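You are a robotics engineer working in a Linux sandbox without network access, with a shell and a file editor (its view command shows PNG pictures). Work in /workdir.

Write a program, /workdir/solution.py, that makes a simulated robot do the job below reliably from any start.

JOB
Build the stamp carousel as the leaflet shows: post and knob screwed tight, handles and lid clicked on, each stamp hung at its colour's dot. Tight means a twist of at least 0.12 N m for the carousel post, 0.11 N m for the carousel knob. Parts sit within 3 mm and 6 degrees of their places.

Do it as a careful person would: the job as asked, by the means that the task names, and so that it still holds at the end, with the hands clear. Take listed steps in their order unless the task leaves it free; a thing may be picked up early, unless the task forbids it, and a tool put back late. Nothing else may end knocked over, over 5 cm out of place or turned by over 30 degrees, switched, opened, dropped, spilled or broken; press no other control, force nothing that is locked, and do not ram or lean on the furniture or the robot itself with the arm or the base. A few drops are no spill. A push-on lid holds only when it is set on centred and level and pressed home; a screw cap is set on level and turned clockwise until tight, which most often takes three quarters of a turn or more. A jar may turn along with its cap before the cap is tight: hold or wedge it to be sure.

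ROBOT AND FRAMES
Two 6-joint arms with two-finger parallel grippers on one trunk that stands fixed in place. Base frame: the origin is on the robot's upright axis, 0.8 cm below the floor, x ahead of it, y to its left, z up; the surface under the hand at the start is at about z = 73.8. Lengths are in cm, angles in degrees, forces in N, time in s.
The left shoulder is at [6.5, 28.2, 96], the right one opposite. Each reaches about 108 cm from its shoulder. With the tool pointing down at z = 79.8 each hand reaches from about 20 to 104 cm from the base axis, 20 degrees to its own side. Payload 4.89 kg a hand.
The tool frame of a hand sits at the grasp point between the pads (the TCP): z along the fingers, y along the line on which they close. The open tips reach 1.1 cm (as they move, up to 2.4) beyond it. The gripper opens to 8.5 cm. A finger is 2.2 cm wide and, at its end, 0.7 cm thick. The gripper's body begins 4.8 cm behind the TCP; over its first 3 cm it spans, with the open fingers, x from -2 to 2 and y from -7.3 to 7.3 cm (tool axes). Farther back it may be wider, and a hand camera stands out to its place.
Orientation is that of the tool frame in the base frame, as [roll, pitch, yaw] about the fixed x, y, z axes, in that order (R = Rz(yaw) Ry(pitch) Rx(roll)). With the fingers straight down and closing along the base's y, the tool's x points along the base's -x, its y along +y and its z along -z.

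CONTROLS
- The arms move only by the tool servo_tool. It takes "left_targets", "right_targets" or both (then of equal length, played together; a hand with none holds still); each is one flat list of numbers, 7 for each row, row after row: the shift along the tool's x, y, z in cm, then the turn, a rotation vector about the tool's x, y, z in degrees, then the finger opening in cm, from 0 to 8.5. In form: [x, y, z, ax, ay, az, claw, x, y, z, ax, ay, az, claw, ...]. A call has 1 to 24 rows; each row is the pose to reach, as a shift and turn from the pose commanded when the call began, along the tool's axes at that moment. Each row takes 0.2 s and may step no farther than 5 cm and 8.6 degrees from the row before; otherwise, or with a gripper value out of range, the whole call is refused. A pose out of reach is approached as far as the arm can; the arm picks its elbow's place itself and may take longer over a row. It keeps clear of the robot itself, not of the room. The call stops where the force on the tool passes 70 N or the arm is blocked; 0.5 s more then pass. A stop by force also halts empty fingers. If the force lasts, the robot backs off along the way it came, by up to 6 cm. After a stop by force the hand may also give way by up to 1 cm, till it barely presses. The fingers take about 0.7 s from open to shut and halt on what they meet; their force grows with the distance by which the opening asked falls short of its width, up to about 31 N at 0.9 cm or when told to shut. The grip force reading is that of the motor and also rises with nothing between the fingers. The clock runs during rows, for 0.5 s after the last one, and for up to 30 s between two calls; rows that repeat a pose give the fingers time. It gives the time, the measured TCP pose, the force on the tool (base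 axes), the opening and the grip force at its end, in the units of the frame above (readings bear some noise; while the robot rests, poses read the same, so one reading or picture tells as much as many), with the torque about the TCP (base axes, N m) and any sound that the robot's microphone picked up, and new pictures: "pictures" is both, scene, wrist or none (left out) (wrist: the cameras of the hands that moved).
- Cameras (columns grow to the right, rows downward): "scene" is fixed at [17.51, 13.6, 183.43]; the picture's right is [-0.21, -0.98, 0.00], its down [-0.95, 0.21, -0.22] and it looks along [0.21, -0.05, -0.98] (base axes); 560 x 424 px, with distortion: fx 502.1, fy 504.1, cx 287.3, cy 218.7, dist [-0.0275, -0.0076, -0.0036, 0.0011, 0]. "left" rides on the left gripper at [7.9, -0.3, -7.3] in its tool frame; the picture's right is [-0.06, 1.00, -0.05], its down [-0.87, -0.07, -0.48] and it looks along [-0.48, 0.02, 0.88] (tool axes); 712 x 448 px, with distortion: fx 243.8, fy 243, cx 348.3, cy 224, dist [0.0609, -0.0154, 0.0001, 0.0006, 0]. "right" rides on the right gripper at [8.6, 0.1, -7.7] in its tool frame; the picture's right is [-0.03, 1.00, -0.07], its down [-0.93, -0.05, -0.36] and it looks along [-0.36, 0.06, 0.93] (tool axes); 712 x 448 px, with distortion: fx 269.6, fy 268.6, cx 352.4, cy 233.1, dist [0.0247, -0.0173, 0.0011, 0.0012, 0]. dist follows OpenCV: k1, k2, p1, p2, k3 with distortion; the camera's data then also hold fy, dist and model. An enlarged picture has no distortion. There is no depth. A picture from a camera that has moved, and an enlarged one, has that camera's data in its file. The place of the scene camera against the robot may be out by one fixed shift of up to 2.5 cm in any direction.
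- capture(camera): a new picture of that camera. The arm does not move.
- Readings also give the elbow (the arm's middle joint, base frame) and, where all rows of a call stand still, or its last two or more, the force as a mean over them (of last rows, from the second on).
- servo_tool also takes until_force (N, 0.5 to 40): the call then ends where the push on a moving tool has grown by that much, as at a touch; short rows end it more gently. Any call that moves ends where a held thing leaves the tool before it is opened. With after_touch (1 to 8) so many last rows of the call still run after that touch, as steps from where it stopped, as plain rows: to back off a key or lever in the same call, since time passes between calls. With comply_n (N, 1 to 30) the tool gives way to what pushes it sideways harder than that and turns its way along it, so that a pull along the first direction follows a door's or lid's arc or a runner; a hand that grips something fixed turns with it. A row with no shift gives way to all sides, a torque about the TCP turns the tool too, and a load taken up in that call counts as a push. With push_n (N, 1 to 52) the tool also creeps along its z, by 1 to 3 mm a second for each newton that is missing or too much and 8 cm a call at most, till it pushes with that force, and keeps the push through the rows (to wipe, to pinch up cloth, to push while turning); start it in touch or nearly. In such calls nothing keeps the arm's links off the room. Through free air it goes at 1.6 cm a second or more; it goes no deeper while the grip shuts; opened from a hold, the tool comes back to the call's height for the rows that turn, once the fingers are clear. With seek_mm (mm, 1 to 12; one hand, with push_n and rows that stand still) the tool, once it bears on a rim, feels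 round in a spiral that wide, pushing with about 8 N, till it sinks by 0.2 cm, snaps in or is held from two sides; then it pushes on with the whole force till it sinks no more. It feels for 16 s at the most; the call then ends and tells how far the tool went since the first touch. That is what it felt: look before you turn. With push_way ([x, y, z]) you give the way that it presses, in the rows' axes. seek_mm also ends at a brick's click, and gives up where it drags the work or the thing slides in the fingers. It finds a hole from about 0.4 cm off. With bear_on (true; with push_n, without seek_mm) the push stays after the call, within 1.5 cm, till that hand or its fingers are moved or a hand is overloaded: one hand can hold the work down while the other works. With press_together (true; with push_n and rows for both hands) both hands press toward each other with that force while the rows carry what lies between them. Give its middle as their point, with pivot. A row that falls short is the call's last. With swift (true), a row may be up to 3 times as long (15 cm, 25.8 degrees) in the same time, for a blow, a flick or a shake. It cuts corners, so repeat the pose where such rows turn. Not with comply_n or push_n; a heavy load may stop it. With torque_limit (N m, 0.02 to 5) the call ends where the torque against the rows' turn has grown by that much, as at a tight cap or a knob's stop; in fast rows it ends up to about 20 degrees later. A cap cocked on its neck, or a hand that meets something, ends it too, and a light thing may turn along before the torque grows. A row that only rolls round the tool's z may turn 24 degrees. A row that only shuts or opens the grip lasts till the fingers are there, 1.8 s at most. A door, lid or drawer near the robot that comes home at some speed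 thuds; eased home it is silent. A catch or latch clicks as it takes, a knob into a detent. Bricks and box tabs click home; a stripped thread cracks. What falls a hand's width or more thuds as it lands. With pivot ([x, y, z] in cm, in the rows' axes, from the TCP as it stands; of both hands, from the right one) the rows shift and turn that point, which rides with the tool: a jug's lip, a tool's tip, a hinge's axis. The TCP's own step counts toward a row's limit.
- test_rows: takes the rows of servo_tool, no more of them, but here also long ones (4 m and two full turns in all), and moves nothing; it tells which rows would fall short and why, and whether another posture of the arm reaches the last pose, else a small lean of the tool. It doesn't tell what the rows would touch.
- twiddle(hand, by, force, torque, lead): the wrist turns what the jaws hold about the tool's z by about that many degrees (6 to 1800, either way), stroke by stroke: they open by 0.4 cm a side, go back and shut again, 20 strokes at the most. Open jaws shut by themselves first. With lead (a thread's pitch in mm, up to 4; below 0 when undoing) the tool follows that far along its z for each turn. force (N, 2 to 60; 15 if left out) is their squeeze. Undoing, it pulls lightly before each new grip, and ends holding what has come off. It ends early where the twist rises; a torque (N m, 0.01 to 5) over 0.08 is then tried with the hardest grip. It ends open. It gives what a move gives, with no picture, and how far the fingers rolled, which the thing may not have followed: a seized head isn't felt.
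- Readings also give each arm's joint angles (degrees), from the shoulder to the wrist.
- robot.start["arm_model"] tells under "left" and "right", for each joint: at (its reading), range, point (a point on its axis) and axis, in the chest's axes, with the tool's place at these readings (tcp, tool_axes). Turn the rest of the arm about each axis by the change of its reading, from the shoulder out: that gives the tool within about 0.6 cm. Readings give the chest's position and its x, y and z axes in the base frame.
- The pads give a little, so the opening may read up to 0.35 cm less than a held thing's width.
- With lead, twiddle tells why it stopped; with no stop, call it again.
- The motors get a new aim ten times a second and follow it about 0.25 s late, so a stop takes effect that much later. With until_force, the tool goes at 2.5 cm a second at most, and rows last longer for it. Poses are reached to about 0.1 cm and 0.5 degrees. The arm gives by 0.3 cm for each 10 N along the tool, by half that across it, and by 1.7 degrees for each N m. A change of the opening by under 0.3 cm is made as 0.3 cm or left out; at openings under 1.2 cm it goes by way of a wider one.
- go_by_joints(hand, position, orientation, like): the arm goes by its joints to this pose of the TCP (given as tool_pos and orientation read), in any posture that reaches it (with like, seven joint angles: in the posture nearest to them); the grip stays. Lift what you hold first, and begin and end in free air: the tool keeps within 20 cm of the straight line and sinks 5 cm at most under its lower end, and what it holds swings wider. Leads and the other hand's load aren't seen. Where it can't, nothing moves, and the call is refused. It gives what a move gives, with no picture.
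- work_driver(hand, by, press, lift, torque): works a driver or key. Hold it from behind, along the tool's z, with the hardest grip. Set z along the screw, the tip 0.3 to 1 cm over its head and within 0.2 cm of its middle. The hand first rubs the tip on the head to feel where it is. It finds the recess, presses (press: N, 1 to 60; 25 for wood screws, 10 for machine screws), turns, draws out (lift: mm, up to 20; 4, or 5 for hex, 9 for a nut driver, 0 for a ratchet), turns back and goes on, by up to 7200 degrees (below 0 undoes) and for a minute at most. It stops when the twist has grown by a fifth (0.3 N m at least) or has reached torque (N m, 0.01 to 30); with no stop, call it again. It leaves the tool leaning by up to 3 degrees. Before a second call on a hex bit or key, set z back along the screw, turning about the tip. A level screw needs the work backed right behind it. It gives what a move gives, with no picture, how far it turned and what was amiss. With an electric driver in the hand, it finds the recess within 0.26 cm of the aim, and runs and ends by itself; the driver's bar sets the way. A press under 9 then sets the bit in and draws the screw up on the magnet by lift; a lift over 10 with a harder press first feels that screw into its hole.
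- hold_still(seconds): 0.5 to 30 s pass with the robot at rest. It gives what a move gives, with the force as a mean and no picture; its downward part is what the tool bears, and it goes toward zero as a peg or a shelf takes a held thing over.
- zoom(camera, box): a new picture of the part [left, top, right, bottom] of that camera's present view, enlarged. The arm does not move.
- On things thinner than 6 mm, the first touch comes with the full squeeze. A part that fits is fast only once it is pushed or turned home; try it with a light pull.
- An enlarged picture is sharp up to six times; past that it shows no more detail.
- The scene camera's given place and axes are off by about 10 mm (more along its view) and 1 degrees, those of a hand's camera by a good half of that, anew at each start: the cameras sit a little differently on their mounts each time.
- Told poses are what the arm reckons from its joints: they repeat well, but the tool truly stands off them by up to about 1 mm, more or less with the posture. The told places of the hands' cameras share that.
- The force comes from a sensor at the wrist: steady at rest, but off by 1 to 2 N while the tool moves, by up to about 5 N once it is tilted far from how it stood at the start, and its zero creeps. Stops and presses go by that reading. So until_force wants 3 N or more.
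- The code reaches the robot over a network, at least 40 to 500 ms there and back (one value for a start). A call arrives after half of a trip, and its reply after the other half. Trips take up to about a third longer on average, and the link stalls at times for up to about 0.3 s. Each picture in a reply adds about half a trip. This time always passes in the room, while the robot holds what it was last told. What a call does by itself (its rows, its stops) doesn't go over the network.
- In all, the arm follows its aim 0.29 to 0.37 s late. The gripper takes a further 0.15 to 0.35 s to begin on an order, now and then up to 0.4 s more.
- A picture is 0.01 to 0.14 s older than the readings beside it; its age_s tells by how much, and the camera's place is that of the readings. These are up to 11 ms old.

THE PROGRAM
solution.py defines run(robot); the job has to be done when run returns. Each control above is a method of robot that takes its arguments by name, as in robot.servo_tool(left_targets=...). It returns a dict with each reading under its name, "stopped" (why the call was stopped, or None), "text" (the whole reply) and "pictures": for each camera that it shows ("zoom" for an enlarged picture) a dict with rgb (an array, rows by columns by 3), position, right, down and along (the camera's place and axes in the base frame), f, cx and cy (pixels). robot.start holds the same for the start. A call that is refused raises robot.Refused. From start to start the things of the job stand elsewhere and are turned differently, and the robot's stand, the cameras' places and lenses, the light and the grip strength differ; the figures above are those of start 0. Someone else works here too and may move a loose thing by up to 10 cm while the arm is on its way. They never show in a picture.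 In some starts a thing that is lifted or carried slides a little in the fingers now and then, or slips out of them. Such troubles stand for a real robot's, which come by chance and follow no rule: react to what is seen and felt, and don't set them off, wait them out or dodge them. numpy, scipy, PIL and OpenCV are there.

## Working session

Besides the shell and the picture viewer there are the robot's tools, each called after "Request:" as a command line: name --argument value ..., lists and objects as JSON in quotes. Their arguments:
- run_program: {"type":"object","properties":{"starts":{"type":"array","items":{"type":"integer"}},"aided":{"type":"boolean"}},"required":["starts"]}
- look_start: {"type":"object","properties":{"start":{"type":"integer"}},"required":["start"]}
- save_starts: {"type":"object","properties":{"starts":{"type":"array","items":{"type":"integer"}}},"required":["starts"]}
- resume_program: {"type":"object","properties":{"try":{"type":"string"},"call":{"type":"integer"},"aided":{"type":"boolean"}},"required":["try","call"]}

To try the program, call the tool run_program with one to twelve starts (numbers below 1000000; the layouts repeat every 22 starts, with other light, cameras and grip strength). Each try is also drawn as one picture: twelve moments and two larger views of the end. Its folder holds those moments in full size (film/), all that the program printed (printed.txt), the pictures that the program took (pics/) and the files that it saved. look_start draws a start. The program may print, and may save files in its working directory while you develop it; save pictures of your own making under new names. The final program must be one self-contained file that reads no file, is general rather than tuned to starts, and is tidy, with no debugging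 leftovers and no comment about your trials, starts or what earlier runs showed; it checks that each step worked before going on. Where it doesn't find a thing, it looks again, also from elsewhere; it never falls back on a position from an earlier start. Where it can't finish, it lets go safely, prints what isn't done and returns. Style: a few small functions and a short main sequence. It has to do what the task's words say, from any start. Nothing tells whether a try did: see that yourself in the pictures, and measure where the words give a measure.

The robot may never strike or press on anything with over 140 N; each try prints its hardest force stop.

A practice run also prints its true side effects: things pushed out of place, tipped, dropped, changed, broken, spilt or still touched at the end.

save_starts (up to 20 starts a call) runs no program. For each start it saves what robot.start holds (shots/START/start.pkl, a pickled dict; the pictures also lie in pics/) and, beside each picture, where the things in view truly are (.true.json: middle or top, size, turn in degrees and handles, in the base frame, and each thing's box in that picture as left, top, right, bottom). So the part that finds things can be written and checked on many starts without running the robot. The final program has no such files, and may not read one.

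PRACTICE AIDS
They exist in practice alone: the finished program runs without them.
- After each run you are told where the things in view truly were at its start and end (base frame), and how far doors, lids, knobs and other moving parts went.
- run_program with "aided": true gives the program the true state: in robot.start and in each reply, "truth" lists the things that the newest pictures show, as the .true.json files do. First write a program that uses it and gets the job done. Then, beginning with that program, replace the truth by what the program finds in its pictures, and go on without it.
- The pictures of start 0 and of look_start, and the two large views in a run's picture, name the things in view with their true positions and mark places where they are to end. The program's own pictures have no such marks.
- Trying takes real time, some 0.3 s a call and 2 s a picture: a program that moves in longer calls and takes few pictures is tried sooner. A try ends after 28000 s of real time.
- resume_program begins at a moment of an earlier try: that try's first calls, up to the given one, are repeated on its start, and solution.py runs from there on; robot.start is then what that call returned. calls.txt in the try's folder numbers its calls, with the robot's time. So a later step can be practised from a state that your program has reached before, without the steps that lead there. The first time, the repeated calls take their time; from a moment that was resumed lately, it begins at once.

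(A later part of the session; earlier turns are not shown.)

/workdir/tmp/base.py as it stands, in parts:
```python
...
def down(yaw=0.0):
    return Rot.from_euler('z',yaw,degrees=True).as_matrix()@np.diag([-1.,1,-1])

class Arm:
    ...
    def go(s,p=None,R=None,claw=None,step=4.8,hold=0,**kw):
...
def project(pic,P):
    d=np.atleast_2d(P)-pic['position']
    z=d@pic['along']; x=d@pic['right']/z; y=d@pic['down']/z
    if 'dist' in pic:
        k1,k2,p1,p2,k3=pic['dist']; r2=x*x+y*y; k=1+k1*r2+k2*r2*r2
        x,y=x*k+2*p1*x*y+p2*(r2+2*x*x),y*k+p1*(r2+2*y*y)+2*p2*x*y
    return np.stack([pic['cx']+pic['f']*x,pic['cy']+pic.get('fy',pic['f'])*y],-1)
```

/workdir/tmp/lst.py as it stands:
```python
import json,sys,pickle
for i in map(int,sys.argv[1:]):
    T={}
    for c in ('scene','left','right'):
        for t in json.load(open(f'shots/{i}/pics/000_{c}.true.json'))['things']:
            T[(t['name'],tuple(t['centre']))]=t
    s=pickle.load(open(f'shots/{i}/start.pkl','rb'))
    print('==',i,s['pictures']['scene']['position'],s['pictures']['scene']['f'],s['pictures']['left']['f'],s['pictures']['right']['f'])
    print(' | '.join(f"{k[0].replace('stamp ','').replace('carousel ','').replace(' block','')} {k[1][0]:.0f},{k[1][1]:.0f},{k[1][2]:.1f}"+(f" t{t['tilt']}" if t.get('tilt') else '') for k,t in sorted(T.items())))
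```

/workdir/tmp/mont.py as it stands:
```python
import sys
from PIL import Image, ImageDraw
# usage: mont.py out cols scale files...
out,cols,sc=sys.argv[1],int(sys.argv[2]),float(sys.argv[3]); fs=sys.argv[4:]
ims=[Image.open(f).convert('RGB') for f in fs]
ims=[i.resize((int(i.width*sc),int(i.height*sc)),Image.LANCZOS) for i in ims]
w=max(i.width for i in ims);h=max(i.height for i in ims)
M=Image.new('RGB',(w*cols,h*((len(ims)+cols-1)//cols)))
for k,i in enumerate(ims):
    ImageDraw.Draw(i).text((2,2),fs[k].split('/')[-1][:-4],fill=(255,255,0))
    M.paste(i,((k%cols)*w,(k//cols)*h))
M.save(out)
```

```bash
cd /workdir && python3 tmp/lst.py 0 22 44 10 32 54 76 1022; python3 - <<'E'
import json,glob,pickle,numpy as np
from scipy.spatial.transform import Rotation as Rot
for i in sorted(int(p.split('/')[1]) for p in glob.glob('shots/*')):
    T={t['name']:t for c in ('scene','left','right') for t in json.load(open(f'shots/{i}/pics/000_{c}.true.json'))['things']}
    s=pickle.load(open(f'shots/{i}/start.pkl','rb'))
    o=[]
    for h in ('left','right'):
        R=Rot.from_euler('xyz',s[h+'_orientation'],degrees=True).as_matrix(); p=s['pictures'][h]
        o.append((np.round(R.T@(p['position']-s[h+'_tool_pos']),1).tolist(),np.round(R.T@p['along'],2).tolist(),np.round(s[h+'_tool_pos']).tolist()))
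    print(i,T['slotted disc']['size'][1],T['carousel post']['size'][2],T['small ink pad']['size'][1],T['carousel post']['foot_top_z'][0],str(o).replace(' ','').replace('.0,',','))
E
```

```text
== 0 [ 17.51  13.6  183.43] 502.1 243.8 269.6
blue 30,-14,75.6 | brass bearing 63,19,74.3 | knob 35,3,75.8 | post 58,21,80.0 | green 32,8,75.6 | grey collar 43,4,74.9 | orange 29,1,75.4 t13 | purple 38,-4,75.6 | red 38,-23,75.6 | slotted disc 54,44,75.3 | small ink pad 40,18,75.3 | handle 55,-10,75.4 t85 | handle 60,-33,75.3 t76 | handle 68,-7,74.9 t84 | handle 69,-23,74.9 t85 | yellow 39,-18,75.6
== 22 [ 20.61 -17.58 180.8 ] 530.1 226.1 261.0
blue 30,-14,75.6 | brass bearing 63,19,74.3 | knob 35,3,75.8 | post 58,21,80.0 | green 32,8,75.6 | grey collar 43,4,74.9 | orange 29,1,75.4 t13 | purple 38,-4,75.6 | red 38,-23,75.6 | slotted disc 54,44,75.3 | small ink pad 40,18,75.3 | handle 55,-10,75.4 t85 | handle 60,-33,75.3 t76 | handle 68,-7,74.9 t84 | handle 69,-23,74.9 t85 | yellow 39,-18,75.6
== 44 [  9.78  15.63 217.8 ] 578.2 262.6 274.0
blue 30,-14,75.6 | brass bearing 63,19,74.3 | knob 35,3,75.8 | post 58,21,80.0 | green 32,8,75.6 | grey collar 43,4,74.9 | orange 29,1,75.4 t13 | purple 38,-4,75.6 | red 38,-23,75.6 | slotted disc 54,44,75.3 | small ink pad 40,18,75.3 | handle 55,-10,75.4 t85 | handle 60,-33,75.3 t76 | handle 68,-7,74.9 t84 | handle 69,-23,74.9 t85 | yellow 39,-18,75.6
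== 10 [ 50.6    7.08 181.07] 503.6 231.8 214.8
blue 61,3,73.8 | brass bearing 79,32,73.1 | knob 66,-1,74.0 | post 85,20,78.2 | green 61,-37,73.7 t14 | grey collar 73,17,73.1 | orange 63,-7,73.8 | purple 59,-30,73.8 | red 74,-39,73.1 t90 | slotted disc 80,43,73.6 | small ink pad 68,23,73.5 | handle 82,-19,73.7 t85 | handle 86,-14,73.7 t84 | handle 89,-28,73.7 t84 | handle 106,-24,73.1 t85 | yellow 70,-32,73.8
== 32 [ 40.13  73.74 145.51] 445.4 244.6 261.2
blue 61,3,73.8 | brass bearing 79,32,73.1 | knob 66,-1,74.0 | post 85,20,78.2 | green 61,-37,73.7 t14 | grey collar 73,17,73.1 | orange 63,-7,73.8 | purple 59,-30,73.8 | red 74,-39,73.1 t90 | slotted disc 80,43,73.6 | small ink pad 68,23,73.5 | handle 82,-19,73.7 t85 | handle 86,-14,73.7 t84 | handle 89,-28,73.7 t84 | handle 106,-24,73.1 t85 | yellow 70,-32,73.8
== 54 [  9.63 -62.07 103.84] 555.4 279.4 218.6
blue 61,3,73.8 | brass bearing 79,32,73.1 | knob 66,-1,74.0 | post 85,20,78.2 | green 61,-37,73.7 t14 | grey collar 73,17,73.1 | orange 63,-7,73.8 | purple 59,-30,73.8 | red 74,-39,73.1 t90 | slotted disc 80,43,73.6 | small ink pad 68,23,73.5 | handle 82,-19,73.7 t85 | handle 86,-14,73.7 t84 | handle 89,-28,73.7 t84 | handle 106,-24,73.1 t85 | yellow 70,-32,73.8
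== 76 [ 27.94 -31.36 163.78] 436.6 219.3 246.1
blue 61,3,73.8 | brass bearing 79,32,73.1 | knob 66,-1,74.0 | post 85,20,78.2 | green 61,-37,73.7 t14 | grey collar 73,17,73.1 | orange 63,-7,73.8 | purple 59,-30,73.8 | red 74,-39,73.1 t90 | slotted disc 80,43,73.6 | small ink pad 68,23,73.5 | handle 82,-19,73.7 t85 | handle 86,-14,73.7 t84 | handle 89,-28,73.7 t84 | handle 106,-24,73.1 t85 | yellow 70,-32,73.8
== 1022 [ 41.04   2.75 178.3 ] 481.4 241.7 266.0
blue 61,3,73.8 | brass bearing 79,32,73.1 | knob 66,-1,74.0 | post 85,20,78.2 | green 61,-37,73.7 t14 | grey collar 73,17,73.1 | orange 63,-7,73.8 | purple 59,-30,73.8 | red 74,-39,73.1 t90 | slotted disc 80,43,73.6 | small ink pad 68,23,73.5 | handle 82,-19,73.7 t85 | handle 86,-14,73.7 t84 | handle 89,-28,73.7 t84 | handle 106,-24,73.1 t85 | yellow 70,-32,73.8
0 14.0 11.1 7.2 74.4 [([7.9,-0.3,-7.3],[-0.48,0.02,0.88],[73,31,99.0]),([8.6,-0,-7.8],[-0.36,0.06,0.93],[52,-21,108.0])]
1 14.3 11.4 7.4 72.9 [([8.7,-0.2,-7.9],[-0.37,-0.03,0.93],[71,29,100.0]),([7.6,-0.4,-7.4],[-0.39,0.06,0.92],[68,-22,100.0])]
2 14.1 11.2 7.2 73.1 [([7.8,0.4,-7.4],[-0.44,-0.02,0.9],[54,30,98.0]),([8.6,-0.1,-8.0],[-0.37,0.06,0.93],[53,-19,100.0])]
3 14.2 11.3 7.3 73.2 [([7.7,0.5,-7.7],[-0.36,-0.03,0.93],[67,26,105.0]),([7.6,-0.3,-7.5],[-0.47,0.04,0.88],[68,-23,101.0])]
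4 14.0 11.2 7.2 74.1 [([8.2,0.5,-7.5],[-0.39,-0.07,0.92],[61,23,98.0]),([8,0.5,-7.6],[-0.35,-0.05,0.93],[63,-39,104.0])]
5 14.1 11.2 7.2 74.0 [([8.1,-0.2,-7.9],[-0.37,0.01,0.93],[53,19,99.0]),([8.3,-0.5,-7.6],[-0.48,-0.02,0.88],[70,-39,99.0])]
6 14.3 11.4 7.3 72.7 [([8.1,-0.3,-7.5],[-0.45,-0.05,0.89],[70,40,101.0]),([8.4,0.5,-8.0],[-0.43,0.04,0.9],[65,-27,106.0])]
7 14.0 11.1 7.2 74.5 [([8.2,-0.6,-7.5],[-0.49,-0.01,0.87],[57,19,109.0]),([8.3,0.2,-7.9],[-0.36,-0.04,0.93],[68,-26,106.0])]
8 14.2 11.3 7.3 73.4 [([7.7,0.3,-7.6],[-0.44,-0.04,0.9],[67,25,107.0]),([7.6,0.4,-7.4],[-0.45,0.05,0.89],[68,-42,105.0])]
9 14.3 11.4 7.4 72.8 [([8.4,0.5,-7.6],[-0.46,0.03,0.89],[55,9,98.0]),([8.2,-0.1,-8.0],[-0.38,0.06,0.92],[61,-36,97.0])]
10 13.9 11.1 7.1 72.7 [([7.9,0.5,-7.9],[-0.5,-0.05,0.86],[52,21,104.0]),([7.7,0.1,-7.4],[-0.45,-0.04,0.89],[53,-32,98.0])]
11 14.0 11.2 7.2 74.2 [([7.9,0.1,-7.4],[-0.47,0.07,0.88],[65,26,104.0]),([8.2,-0.2,-7.4],[-0.39,-0.03,0.92],[55,-23,107.0])]
12 13.9 11.0 7.1 72.9 [([8.1,-0.3,-7.9],[-0.45,-0.01,0.89],[55,10,106.0]),([8.4,0,-7.7],[-0.41,0.02,0.91],[69,-41,97.0])]
13 13.9 11.1 7.1 74.2 [([8,-0.1,-7.7],[-0.35,-0.02,0.94],[57,20,106.0]),([7.6,0.3,-7.4],[-0.5,0.03,0.86],[63,-39,107.0])]
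14 14.7 11.7 7.6 73.6 [([8.4,0,-7.7],[-0.48,0.03,0.88],[64,22,104.0]),([7.6,0.1,-7.6],[-0.42,0.01,0.91],[57,-40,102.0])]
15 14.3 11.4 7.3 74.2 [([7.9,0.5,-7.7],[-0.42,-0.06,0.91],[61,30,101.0]),([7.5,-0,-7.9],[-0.5,-0.01,0.87],[54,-29,105.0])]
16 14.4 11.5 7.4 73.7 [([7.5,-0.3,-7.3],[-0.38,0.03,0.92],[62,39,99.0]),([8.4,-0.6,-7.8],[-0.37,-0.02,0.93],[67,-15,98.0])]
17 14.0 11.2 7.2 73.5 [([8.1,-0.5,-7.4],[-0.41,-0.05,0.91],[54,15,104.0]),([8.2,-0.5,-7.5],[-0.45,-0.03,0.89],[57,-23,106.0])]
18 14.7 11.7 7.5 74.3 [([7.9,0.2,-7.8],[-0.42,-0.05,0.9],[54,15,107.0]),([7.6,-0.5,-7.4],[-0.51,-0.01,0.86],[68,-29,102.0])]
19 14.0 11.2 7.2 72.8 [([8.4,0.2,-7.4],[-0.35,-0.07,0.93],[61,23,105.0]),([8.2,-0.4,-7.9],[-0.37,0.02,0.93],[70,-28,98.0])]
22 14.0 11.1 7.2 74.4 [([8.2,0.2,-7.9],[-0.41,-0.04,0.91],[53,18,102.0]),([7.7,-0.3,-7.7],[-0.37,0.06,0.93],[56,-25,101.0])]
23 14.3 11.4 7.4 72.9 [([8.3,-0.1,-7.3],[-0.44,-0.04,0.9],[52,20,100.0]),([8,-0.6,-8.0],[-0.47,0.06,0.88],[63,-30,101.0])]
27 14.1 11.2 7.2 74.0 [([7.8,0.4,-7.8],[-0.42,0.02,0.91],[68,23,103.0]),([7.8,-0.3,-7.6],[-0.41,0.05,0.91],[67,-33,101.0])]
32 13.9 11.1 7.1 72.7 [([8.4,0.2,-7.9],[-0.47,0.04,0.88],[54,15,103.0]),([7.6,0.4,-7.9],[-0.5,-0.05,0.87],[69,-32,105.0])]
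44 14.0 11.1 7.2 74.4 [([7.6,0.6,-7.5],[-0.44,0.05,0.89],[52,20,103.0]),([7.6,-0.4,-7.9],[-0.39,0.06,0.92],[60,-27,105.0])]
54 13.9 11.1 7.1 72.7 [([8,-0.4,-7.6],[-0.46,-0.07,0.89],[58,19,98.0]),([7.7,-0.3,-8.0],[-0.4,0.04,0.91],[57,-36,107.0])]
76 13.9 11.1 7.1 72.7 [([7.6,0.4,-7.6],[-0.43,0.02,0.9],[68,18,100.0]),([7.9,-0.5,-7.8],[-0.45,0.03,0.89],[66,-40,103.0])]
1022 13.9 11.1 7.1 72.7 [([8.2,0.5,-7.8],[-0.44,0.03,0.9],[58,23,100.0]),([8.1,0.2,-7.5],[-0.35,-0.02,0.93],[56,-30,105.0])]
1032 14.2 11.3 7.3 74.5 [([7.9,0.2,-7.7],[-0.38,0.04,0.93],[60,25,104.0]),([8,0,-7.5],[-0.45,0.04,0.89],[50,-26,107.0])]
```

```bash
cd /workdir && python3 tmp/mont.py tmp/a.png 3 0.8 shots/{32,54,76,23,27,1032}/pics/000_scene.png
cat tmp/base.py > solution.py; cat >> solution.py <<'E'
def run(robot):
    L,R=Arm(robot,'left'),Arm(robot,'right')
    T={t['name']:t for t in robot.start['truth']}
    def zoom(A,pic,P,size):
        u,v=project(pic,P)[0]; w=min(223,size*pic['f']/((P-pic['position'])@pic['along'])/2)
        u=np.clip(u,w*1.59,712-w*1.59); v=np.clip(v,w,448-w)
        z=robot.zoom(camera=A.side,box=[int(u-w*1.59),int(v-w),int(u+w*1.59),int(v+w)])
    def look(A,P,size,yaw=0,h=6,back=0,pitch=0):
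        P=np.array(P); Rz=Rot.from_euler('z',yaw,degrees=True).as_matrix()
        A.go([*A.cp[:2],98])
        Q=P+Rz@[-back,0,h]
        A.go([*Q[:2],98],Rz@Rot.from_euler('y',-pitch,degrees=True).as_matrix()@down())
        r=A.go(Q,pictures='wrist')
        pic=r['pictures'][A.side]
        zoom(A,pic,P,size)
        return r
    look(L,T['carousel post']['centre'],14,h=2,back=10,pitch=55)
    look(L,[65.5,17.5,76],4,h=4,back=8,pitch=45)
    look(L,T['carousel knob']['centre'],4.5,h=4,back=8,pitch=50,yaw=-60)
    look(L,T['small ink pad']['centre'],6,h=4,back=10,pitch=50,yaw=-7)
    look(L,T['slotted disc']['centre'],9,h=4,back=12,pitch=50,yaw=0)
    look(L,[66,2,76],9,h=8,back=3)
    L.go([*L.cp[:2],100]); L.go([50,50,100])
    look(R,T['red stamp block']['centre'],4.5,h=4,back=8,pitch=50,yaw=81)
    look(R,T['orange stamp block']['centre'],4.5,back=-3)
    H=[t for t in robot.start['truth'] if t['name']=='stamp handle']
    r=look(R,H[2]['centre'],5,back=-3)
    r=look(R,H[2]['centre'],4,h=4,back=8,pitch=45,yaw=-70)
    r=look(R,[63,-20,76],8,h=4,back=10,pitch=45,yaw=60); print([t['name'] for t in r['truth']])
    r=look(R,[65,-15,76],14,h=10,back=0); print([t['name'] for t in r['truth']])
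E
```

```text
(no output)
```

View /workdir/tmp/a.png

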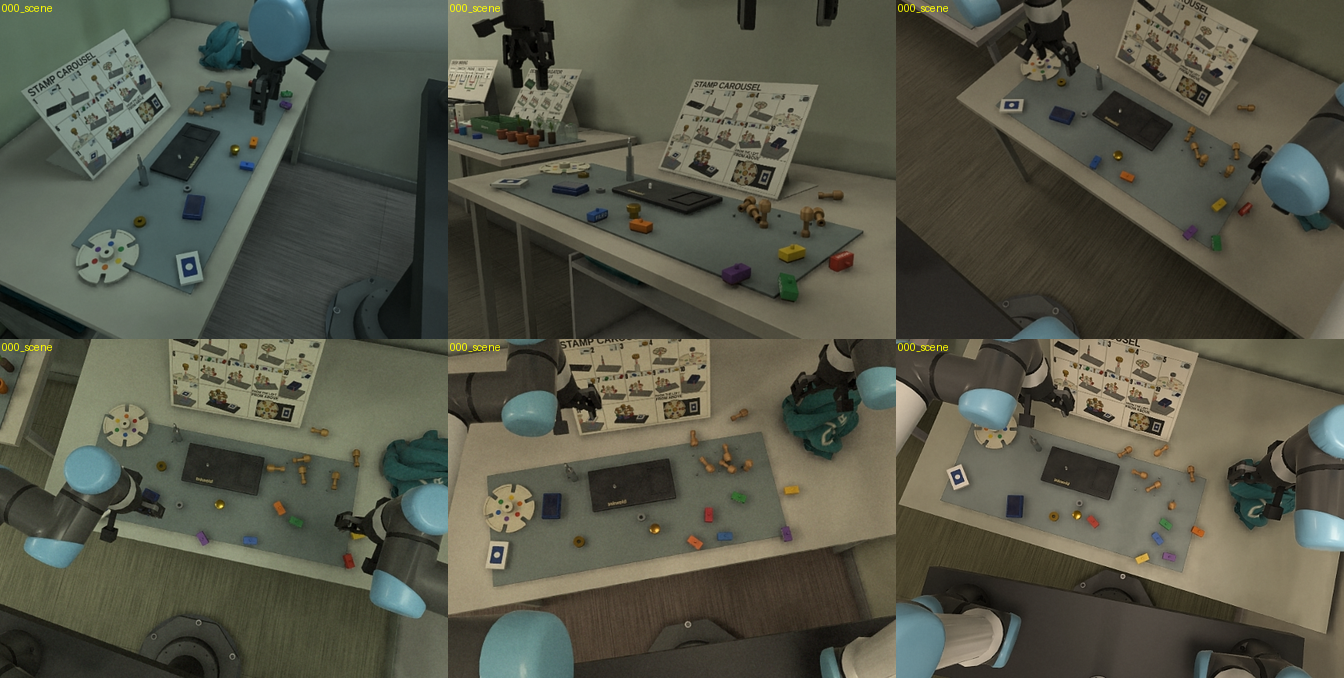

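Request:
run_program --starts '[5]' --aided true

```text
start 5: the program ran to its end; ended at 83 s after 50 calls; force stops 0; side effects: none; picture: runs/006_start5/film.png
truly, at the start (base frame, cm): brass bearing middle [47.2, 29.3, 74.5], turned 74.0 degrees; slotted disc middle [59.4, 47.9, 75.0], turned -134.0 degrees; grey collar middle [51.7, 11.8, 74.5], turned -33.0 degrees; red stamp block middle [49.7, -6.7, 75.2], turned -9.0 degrees; orange stamp block middle [42.5, -1.7, 75.2], turned -133.0 degrees; yellow stamp block middle [53.8, -31.2, 74.7], turned 89.0 degrees; green stamp block middle [53.5, -15.8, 75.2], turned -119.0 degrees; blue stamp block middle [43.1, -10.0, 75.2], turned 84.0 degrees; purple stamp block middle [41.4, -26.9, 75.2], turned -177.0 degrees; small ink pad middle [58.3, 36.1, 74.9], turned -97.0 degrees; carousel post middle [65.8, 29.3, 79.6], turned 40.0 degrees; carousel knob middle [47.5, 8.4, 75.4], turned -133.0 degrees; stamp handle middle [73.2, -6.1, 74.9], turned -3.0 degrees; stamp handle middle [67.3, -14.9, 75.1], turned 1.0 degrees; stamp handle middle [79.3, -21.0, 74.5], turned 34.0 degrees; stamp handle middle [64.4, -8.7, 75.1], turned 29.0 degrees
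truly, at the end (base frame, cm): brass bearing middle [47.2, 29.3, 74.5], turned 74.0 degrees; slotted disc middle [59.4, 47.9, 75.0], turned -134.0 degrees; grey collar middle [51.7, 11.8, 74.5], turned -33.0 degrees; red stamp block middle [49.7, -6.7, 75.2], turned -9.0 degrees; orange stamp block middle [42.5, -1.7, 75.2], turned -133.0 degrees; yellow stamp block middle [53.8, -31.2, 74.7], turned 89.0 degrees; green stamp block middle [53.5, -15.8, 75.2], turned -119.0 degrees; blue stamp block middle [43.1, -10.0, 75.2], turned 84.0 degrees; purple stamp block middle [41.4, -26.9, 75.2], turned -177.0 degrees; small ink pad middle [58.3, 36.1, 74.9], turned -97.0 degrees; carousel post middle [65.8, 29.3, 79.6], turned 40.0 degrees; carousel knob middle [47.5, 8.4, 75.4], turned -133.0 degrees; stamp handle middle [73.2, -6.1, 74.9], turned -3.0 degrees; stamp handle middle [67.3, -14.9, 75.1], turned 1.0 degrees; stamp handle middle [79.3, -21.0, 74.5], turned 34.0 degrees; stamp handle middle [64.4, -8.7, 75.1], turned 29.0 degrees
['brass bearing', 'slotted disc', 'grey collar', 'red stamp block', 'orange stamp block', 'yellow stamp block', 'green stamp block', 'blue stamp block', 'purple stamp block', 'small ink pad', 'carousel post', 'carousel knob', 'stamp handle', 'stamp handle', 'stamp handle', 'stamp handle']
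['brass bearing', 'slotted disc', 'grey collar', 'red stamp block', 'orange stamp block', 'yellow stamp block', 'green stamp block', 'blue stamp block', 'purple stamp block', 'small ink pad', 'carousel post', 'carousel knob', 'stamp handle', 'stamp handle', 'stamp handle', 'stamp handle']
```

```bash
cd /workdir; ls runs/006_start5/pics/*zoom.png | head -6 | xargs python3 tmp/mont.py tmp/a.png 2 1;  ls runs/006_start5/pics/*zoom.png | tail -6 | xargs python3 tmp/mont.py tmp/b.png 2 1
```

```text
(no output)
```

View /workdir/tmp/a.png

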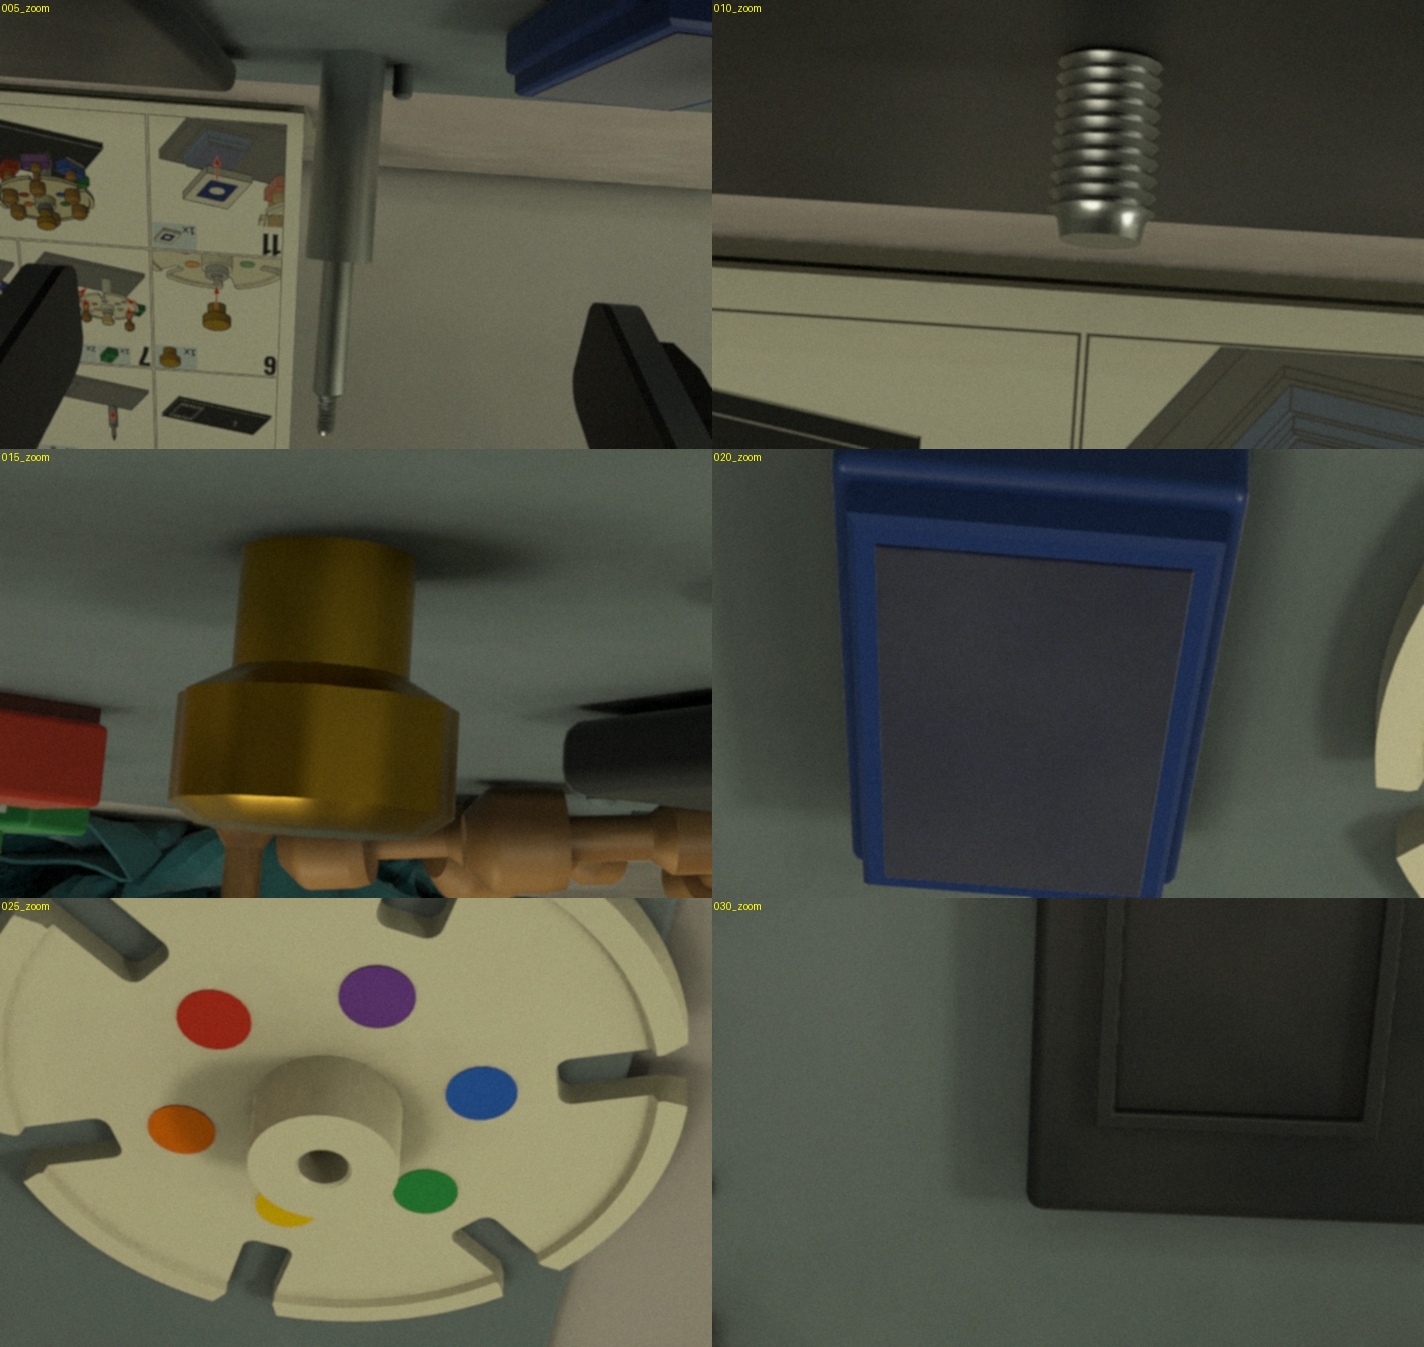

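View /workdir/tmp/b.png

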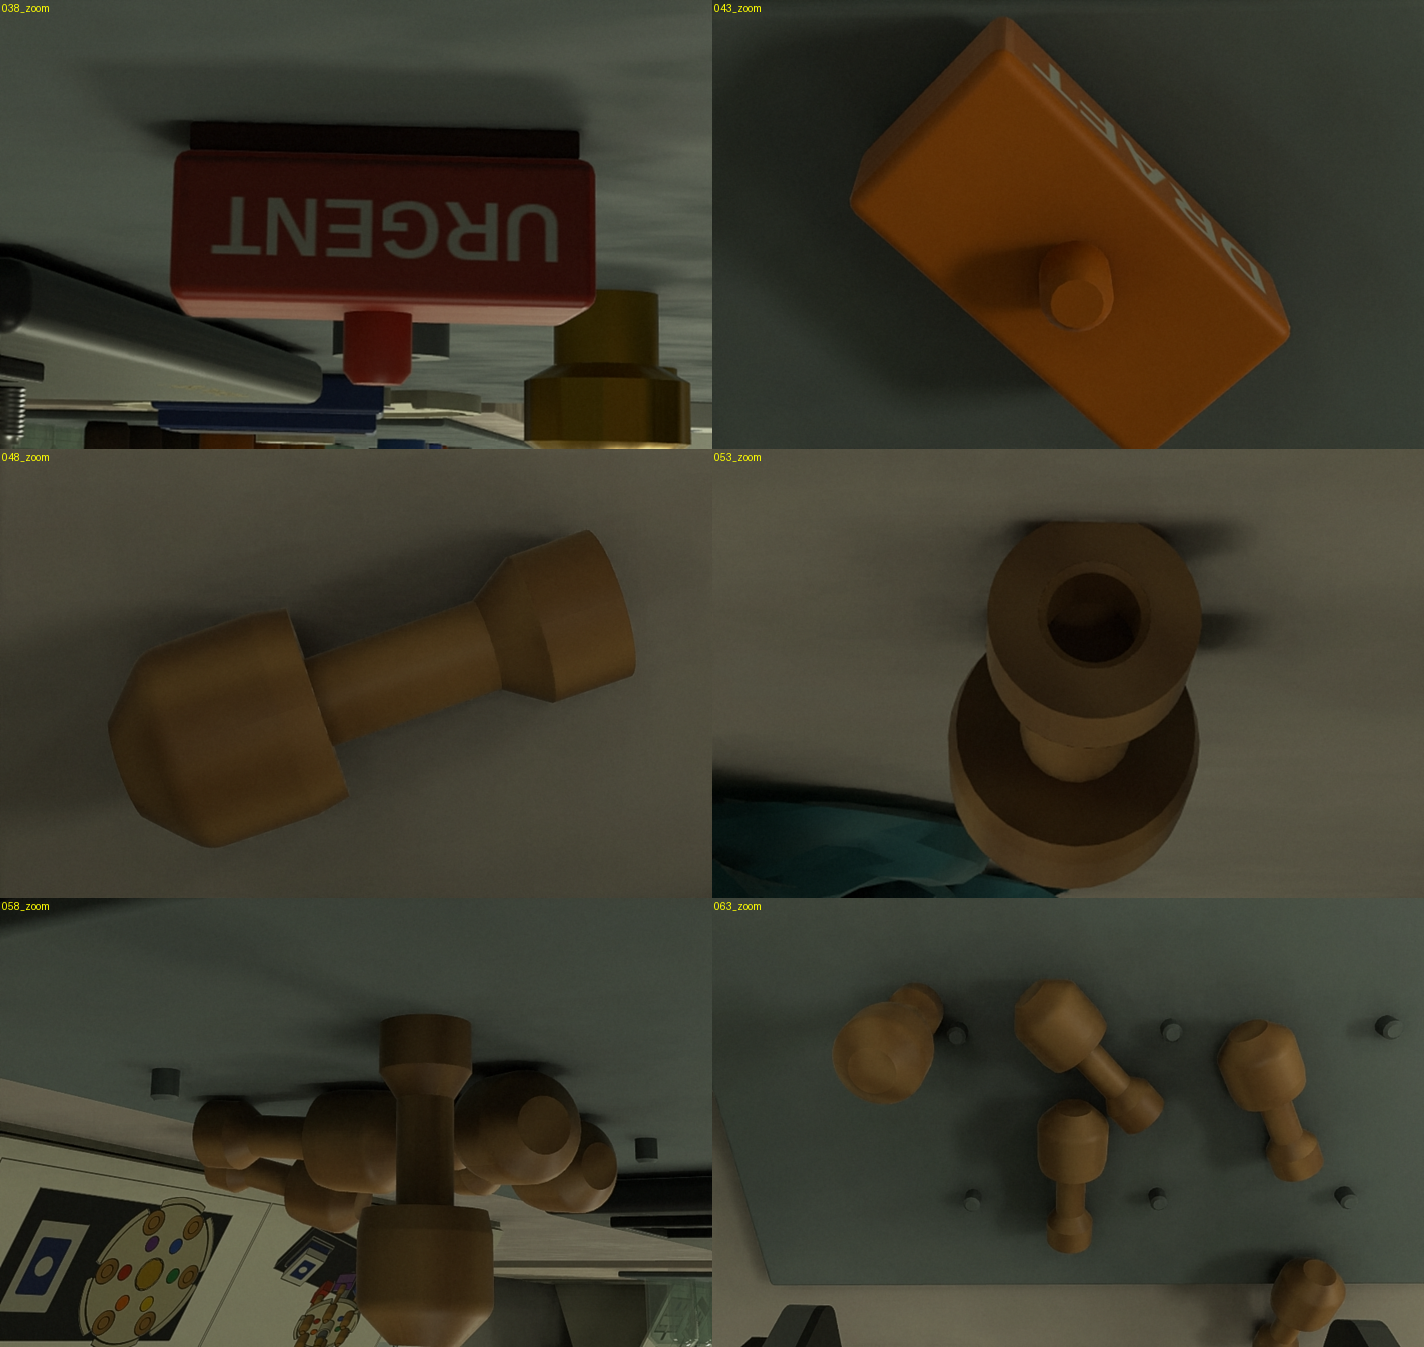

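```bash
cd /workdir && cat > tmp/discs.py <<'E'
import json,pickle,numpy as np,cv2,sys
sys.path.insert(0,'tmp')
from base import *
tiles=[]
for i in list(range(20))+[1032]:
    T={t['name']:t for c in ('scene','left','right') for t in json.load(open(f'shots/{i}/pics/000_{c}.true.json'))['things']}
    s=pickle.load(open(f'shots/{i}/start.pkl','rb'))
    c=np.array(T['slotted disc']['centre']); a=np.radians(T['slotted disc']['yaw'])
    g=np.linspace(-8,8,110); X,Y=np.meshgrid(g,-g)
    P=np.stack([c[0]+X*np.cos(a)-Y*np.sin(a),c[1]+X*np.sin(a)+Y*np.cos(a),0*X+c[2]],-1).reshape(-1,3)
    t=[]
    for cam in ('scene','left'):
        p=s['pictures'][cam]; uv=project(p,P).reshape(110,110,2).astype(np.float32)
        t.append(cv2.remap(p['rgb'],uv,None,cv2.INTER_CUBIC))
    tiles.append(np.hstack(t))
M=np.vstack([np.hstack(tiles[k:k+7]) for k in range(0,21,7)])
cv2.imwrite('tmp/a.png',np.clip(M[...,::-1]*1.5,0,255).astype(np.uint8))
E
python3 tmp/discs.py
```

```text
(no output)
```

View /workdir/tmp/a.png

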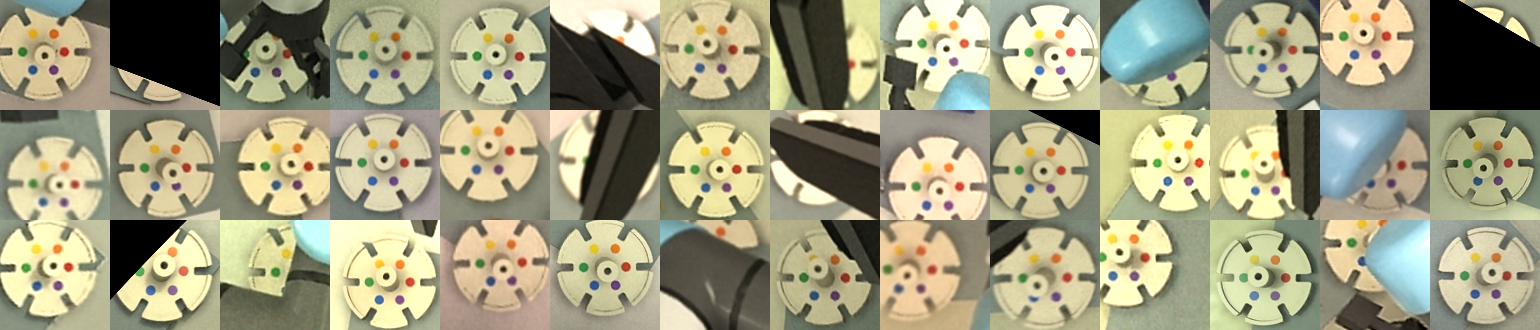

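```bash
cd /workdir
cat > tmp/t1.py <<'E'
import json,pickle,numpy as np,cv2,sys
sys.path.insert(0,'tmp')
from base import *
def load(f):
    p={k:(np.array(v) if isinstance(v,list) else v) for k,v in json.load(open(f[:-4]+'.json')).items()}
    p['rgb']=cv2.imread(f)[...,::-1]; return p
p=load('runs/004_start5/pics/033_left.png')
X,Y=np.meshgrid(np.arange(80,50,-.05),np.arange(35,-10,-.05),indexing='ij')
P=np.stack([X,Y,0*X+75.2],-1)
im=cv2.remap(p['rgb'],project(p,P.reshape(-1,3)).reshape(*X.shape,2).astype(np.float32),None,cv2.INTER_CUBIC)
p=load('runs/003_start5/pics/009_zoom.png')
im2=cv2.remap(p['rgb'],project(p,P.reshape(-1,3)).reshape(*X.shape,2).astype(np.float32),None,cv2.INTER_CUBIC)
cv2.imwrite('tmp/a.png',np.clip(np.hstack([im,im2])[...,::-1]*1.8,0,255).astype(np.uint8))
E
python3 tmp/t1.py
```

```text
(no output)
```

View /workdir/tmp/a.png

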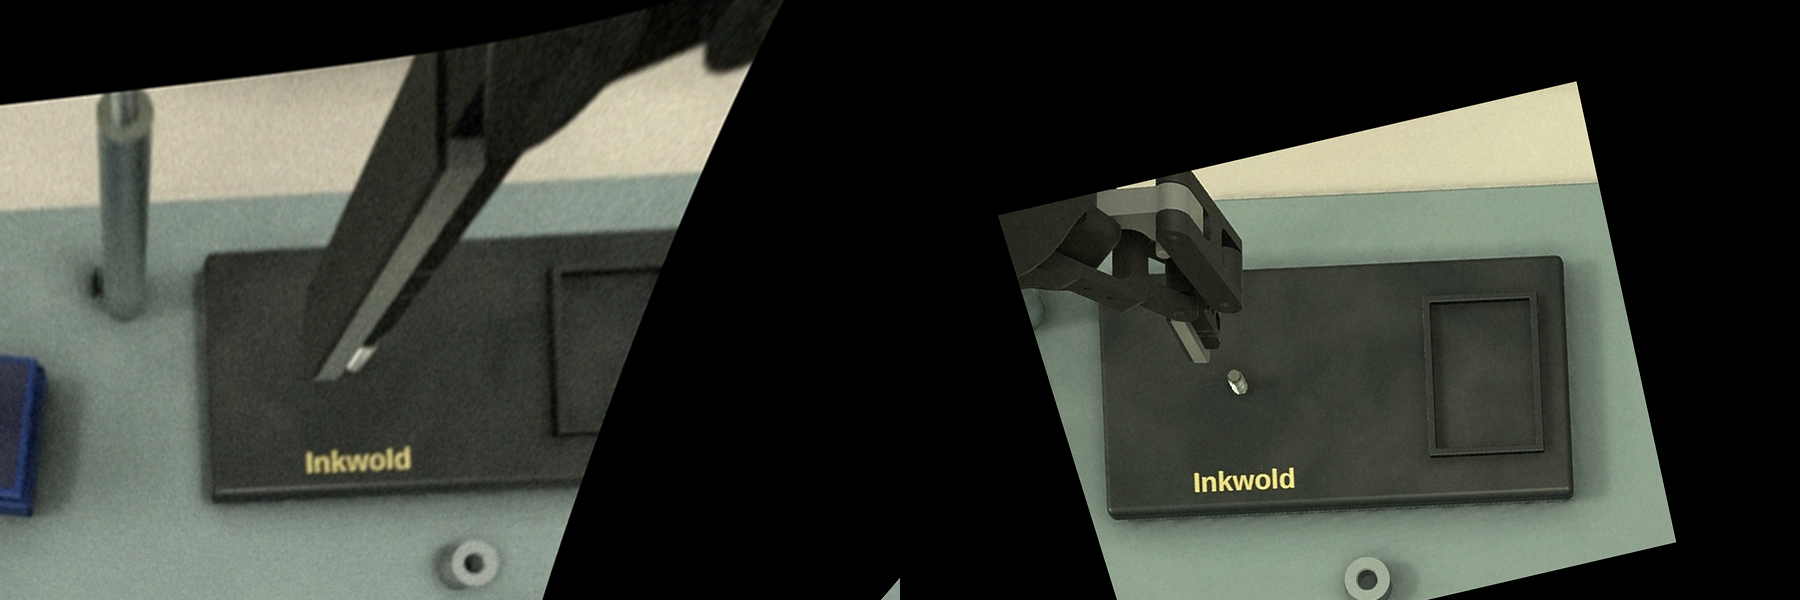

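```bash
cd /workdir && cat >> tmp/base.py <<'E'

def euler(yaw=0,pitch=0,roll=0):
    return Rot.from_euler('ZYX',[yaw,-pitch,roll],degrees=True).as_matrix()@down()
def mount(robot,side):
    s=robot.start; R=Rot.from_euler('xyz',s[side+'_orientation'],degrees=True).as_matrix(); p=s['pictures'][side]
    return R.T@(p['position']-s[side+'_tool_pos']), R.T@np.stack([p['right'],p['down'],p['along']],1), p
def zoomat(A,P,size):
    t,Rc,p0=mount(A.robot,A.side); C=A.R@Rc
    pic=dict(p0,position=A.p+A.R@t,right=C[:,0],down=C[:,1],along=C[:,2])
    u,v=project(pic,P)[0]; w=min(223,size*pic['f']/((P-pic['position'])@pic['along'])/2)
    u=np.clip(u,w*1.59,712-w*1.59); v=np.clip(v,w,448-w)
    z=A.robot.zoom(camera=A.side,box=[int(u-w*1.59),int(v-w),int(u+w*1.59),int(v+w)])
    return dict(z['pictures']['zoom'],p=A.p,R=A.R,side=A.side,q=A.r[A.side+'_joint angles'])
E
cat tmp/base.py > solution.py; cat >> solution.py <<'E'
def run(robot):
    L,R=Arm(robot,'left'),Arm(robot,'right')
    P=np.array([57,17,75.2]); out=[]
    rng=np.random.default_rng(0)
    for A in (L,R):
        for yaw in (-90,-60,-30,0,30,60,90):
            for k in range(4):
                Rm=euler(yaw,rng.uniform(-25,25)*(k>0),rng.uniform(-20,20)*(k>0))
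                z=rng.uniform(16,26); q=np.array([rng.uniform(-4,4),rng.uniform(-6,6),z])
                A.go(P-Rm@q,Rm)
                out.append(zoomat(A,P,8))
        A.go([55,45 if A is L else -30,105],down())
    pickle.dump(out,open('cal.pkl','wb'))
E
```

```text
(no output)
```

Request:
run_program --starts '[5,27]' --aided true

```text
start 5: the program ran to its end; ended at 121 s after 114 calls; force stops 0; side effects: none; picture: runs/007_start5/film.png
truly, at the start (base frame, cm): brass bearing middle [47.2, 29.3, 74.5], turned 74.0 degrees; slotted disc middle [59.4, 47.9, 75.0], turned -134.0 degrees; grey collar middle [51.7, 11.8, 74.5], turned -33.0 degrees; red stamp block middle [49.7, -6.7, 75.2], turned -9.0 degrees; orange stamp block middle [42.5, -1.7, 75.2], turned -133.0 degrees; yellow stamp block middle [53.8, -31.2, 74.7], turned 89.0 degrees; green stamp block middle [53.5, -15.8, 75.2], turned -119.0 degrees; blue stamp block middle [43.1, -10.0, 75.2], turned 84.0 degrees; purple stamp block middle [41.4, -26.9, 75.2], turned -177.0 degrees; small ink pad middle [58.3, 36.1, 74.9], turned -97.0 degrees; carousel post middle [65.8, 29.3, 79.6], turned 40.0 degrees; carousel knob middle [47.5, 8.4, 75.4], turned -133.0 degrees; stamp handle middle [73.2, -6.1, 74.9], turned -3.0 degrees; stamp handle middle [67.3, -14.9, 75.1], turned 1.0 degrees; stamp handle middle [79.3, -21.0, 74.5], turned 34.0 degrees; stamp handle middle [64.4, -8.7, 75.1], turned 29.0 degrees
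truly, at the end (base frame, cm): brass bearing middle [47.2, 29.3, 74.5], turned 74.0 degrees; slotted disc middle [59.4, 47.9, 75.0], turned -134.0 degrees; grey collar middle [51.7, 11.8, 74.5], turned -33.0 degrees; red stamp block middle [49.7, -6.7, 75.2], turned -9.0 degrees; orange stamp block middle [42.5, -1.7, 75.2], turned -133.0 degrees; yellow stamp block middle [53.8, -31.2, 74.7], turned 89.0 degrees; green stamp block middle [53.5, -15.8, 75.2], turned -119.0 degrees; blue stamp block middle [43.1, -10.0, 75.2], turned 84.0 degrees; purple stamp block middle [41.4, -26.9, 75.2], turned -177.0 degrees; small ink pad middle [58.3, 36.1, 74.9], turned -97.0 degrees; carousel post middle [65.8, 29.3, 79.6], turned 40.0 degrees; carousel knob middle [47.5, 8.4, 75.4], turned -133.0 degrees; stamp handle middle [73.2, -6.1, 74.9], turned -3.0 degrees; stamp handle middle [67.3, -14.9, 75.1], turned 1.0 degrees; stamp handle middle [79.3, -21.0, 74.5], turned 34.0 degrees; stamp handle middle [64.4, -8.7, 75.1], turned 29.0 degrees

start 27: the program ran to its end; ended at 109 s after 114 calls; force stops 0; side effects: none; picture: runs/007_start27/film.png
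truly, at the start (base frame, cm): brass bearing middle [47.2, 29.3, 74.5], turned 74.0 degrees; slotted disc middle [59.4, 47.9, 75.0], turned -134.0 degrees; grey collar middle [51.7, 11.8, 74.5], turned -33.0 degrees; red stamp block middle [49.7, -6.7, 75.2], turned -9.0 degrees; orange stamp block middle [42.5, -1.7, 75.2], turned -133.0 degrees; yellow stamp block middle [53.8, -31.2, 74.7], turned 89.0 degrees; green stamp block middle [53.5, -15.8, 75.2], turned -119.0 degrees; blue stamp block middle [43.1, -10.0, 75.2], turned 84.0 degrees; purple stamp block middle [41.4, -26.9, 75.2], turned -177.0 degrees; small ink pad middle [58.3, 36.1, 74.9], turned -97.0 degrees; carousel post middle [65.8, 29.3, 79.6], turned 40.0 degrees; carousel knob middle [47.5, 8.4, 75.4], turned -133.0 degrees; stamp handle middle [73.2, -6.1, 74.9], turned -3.0 degrees; stamp handle middle [67.3, -14.9, 75.1], turned 1.0 degrees; stamp handle middle [79.3, -21.0, 74.5], turned 34.0 degrees; stamp handle middle [64.4, -8.7, 75.1], turned 29.0 degrees
truly, at the end (base frame, cm): brass bearing middle [47.2, 29.3, 74.5], turned 74.0 degrees; slotted disc middle [59.4, 47.9, 75.0], turned -134.0 degrees; grey collar middle [51.7, 11.8, 74.5], turned -33.0 degrees; red stamp block middle [49.7, -6.7, 75.2], turned -9.0 degrees; orange stamp block middle [42.5, -1.7, 75.2], turned -133.0 degrees; yellow stamp block middle [53.8, -31.2, 74.7], turned 89.0 degrees; green stamp block middle [53.5, -15.8, 75.2], turned -119.0 degrees; blue stamp block middle [43.1, -10.0, 75.2], turned 84.0 degrees; purple stamp block middle [41.4, -26.9, 75.2], turned -177.0 degrees; small ink pad middle [58.3, 36.1, 74.9], turned -97.0 degrees; carousel post middle [65.8, 29.3, 79.6], turned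 40.0 degrees; carousel knob middle [47.5, 8.4, 75.4], turned -133.0 degrees; stamp handle middle [73.2, -6.1, 74.9], turned -3.0 degrees; stamp handle middle [67.3, -14.9, 75.1], turned 1.0 degrees; stamp handle middle [79.3, -21.0, 74.5], turned 34.0 degrees; stamp handle middle [64.4, -8.7, 75.1], turned 29.0 degrees
```

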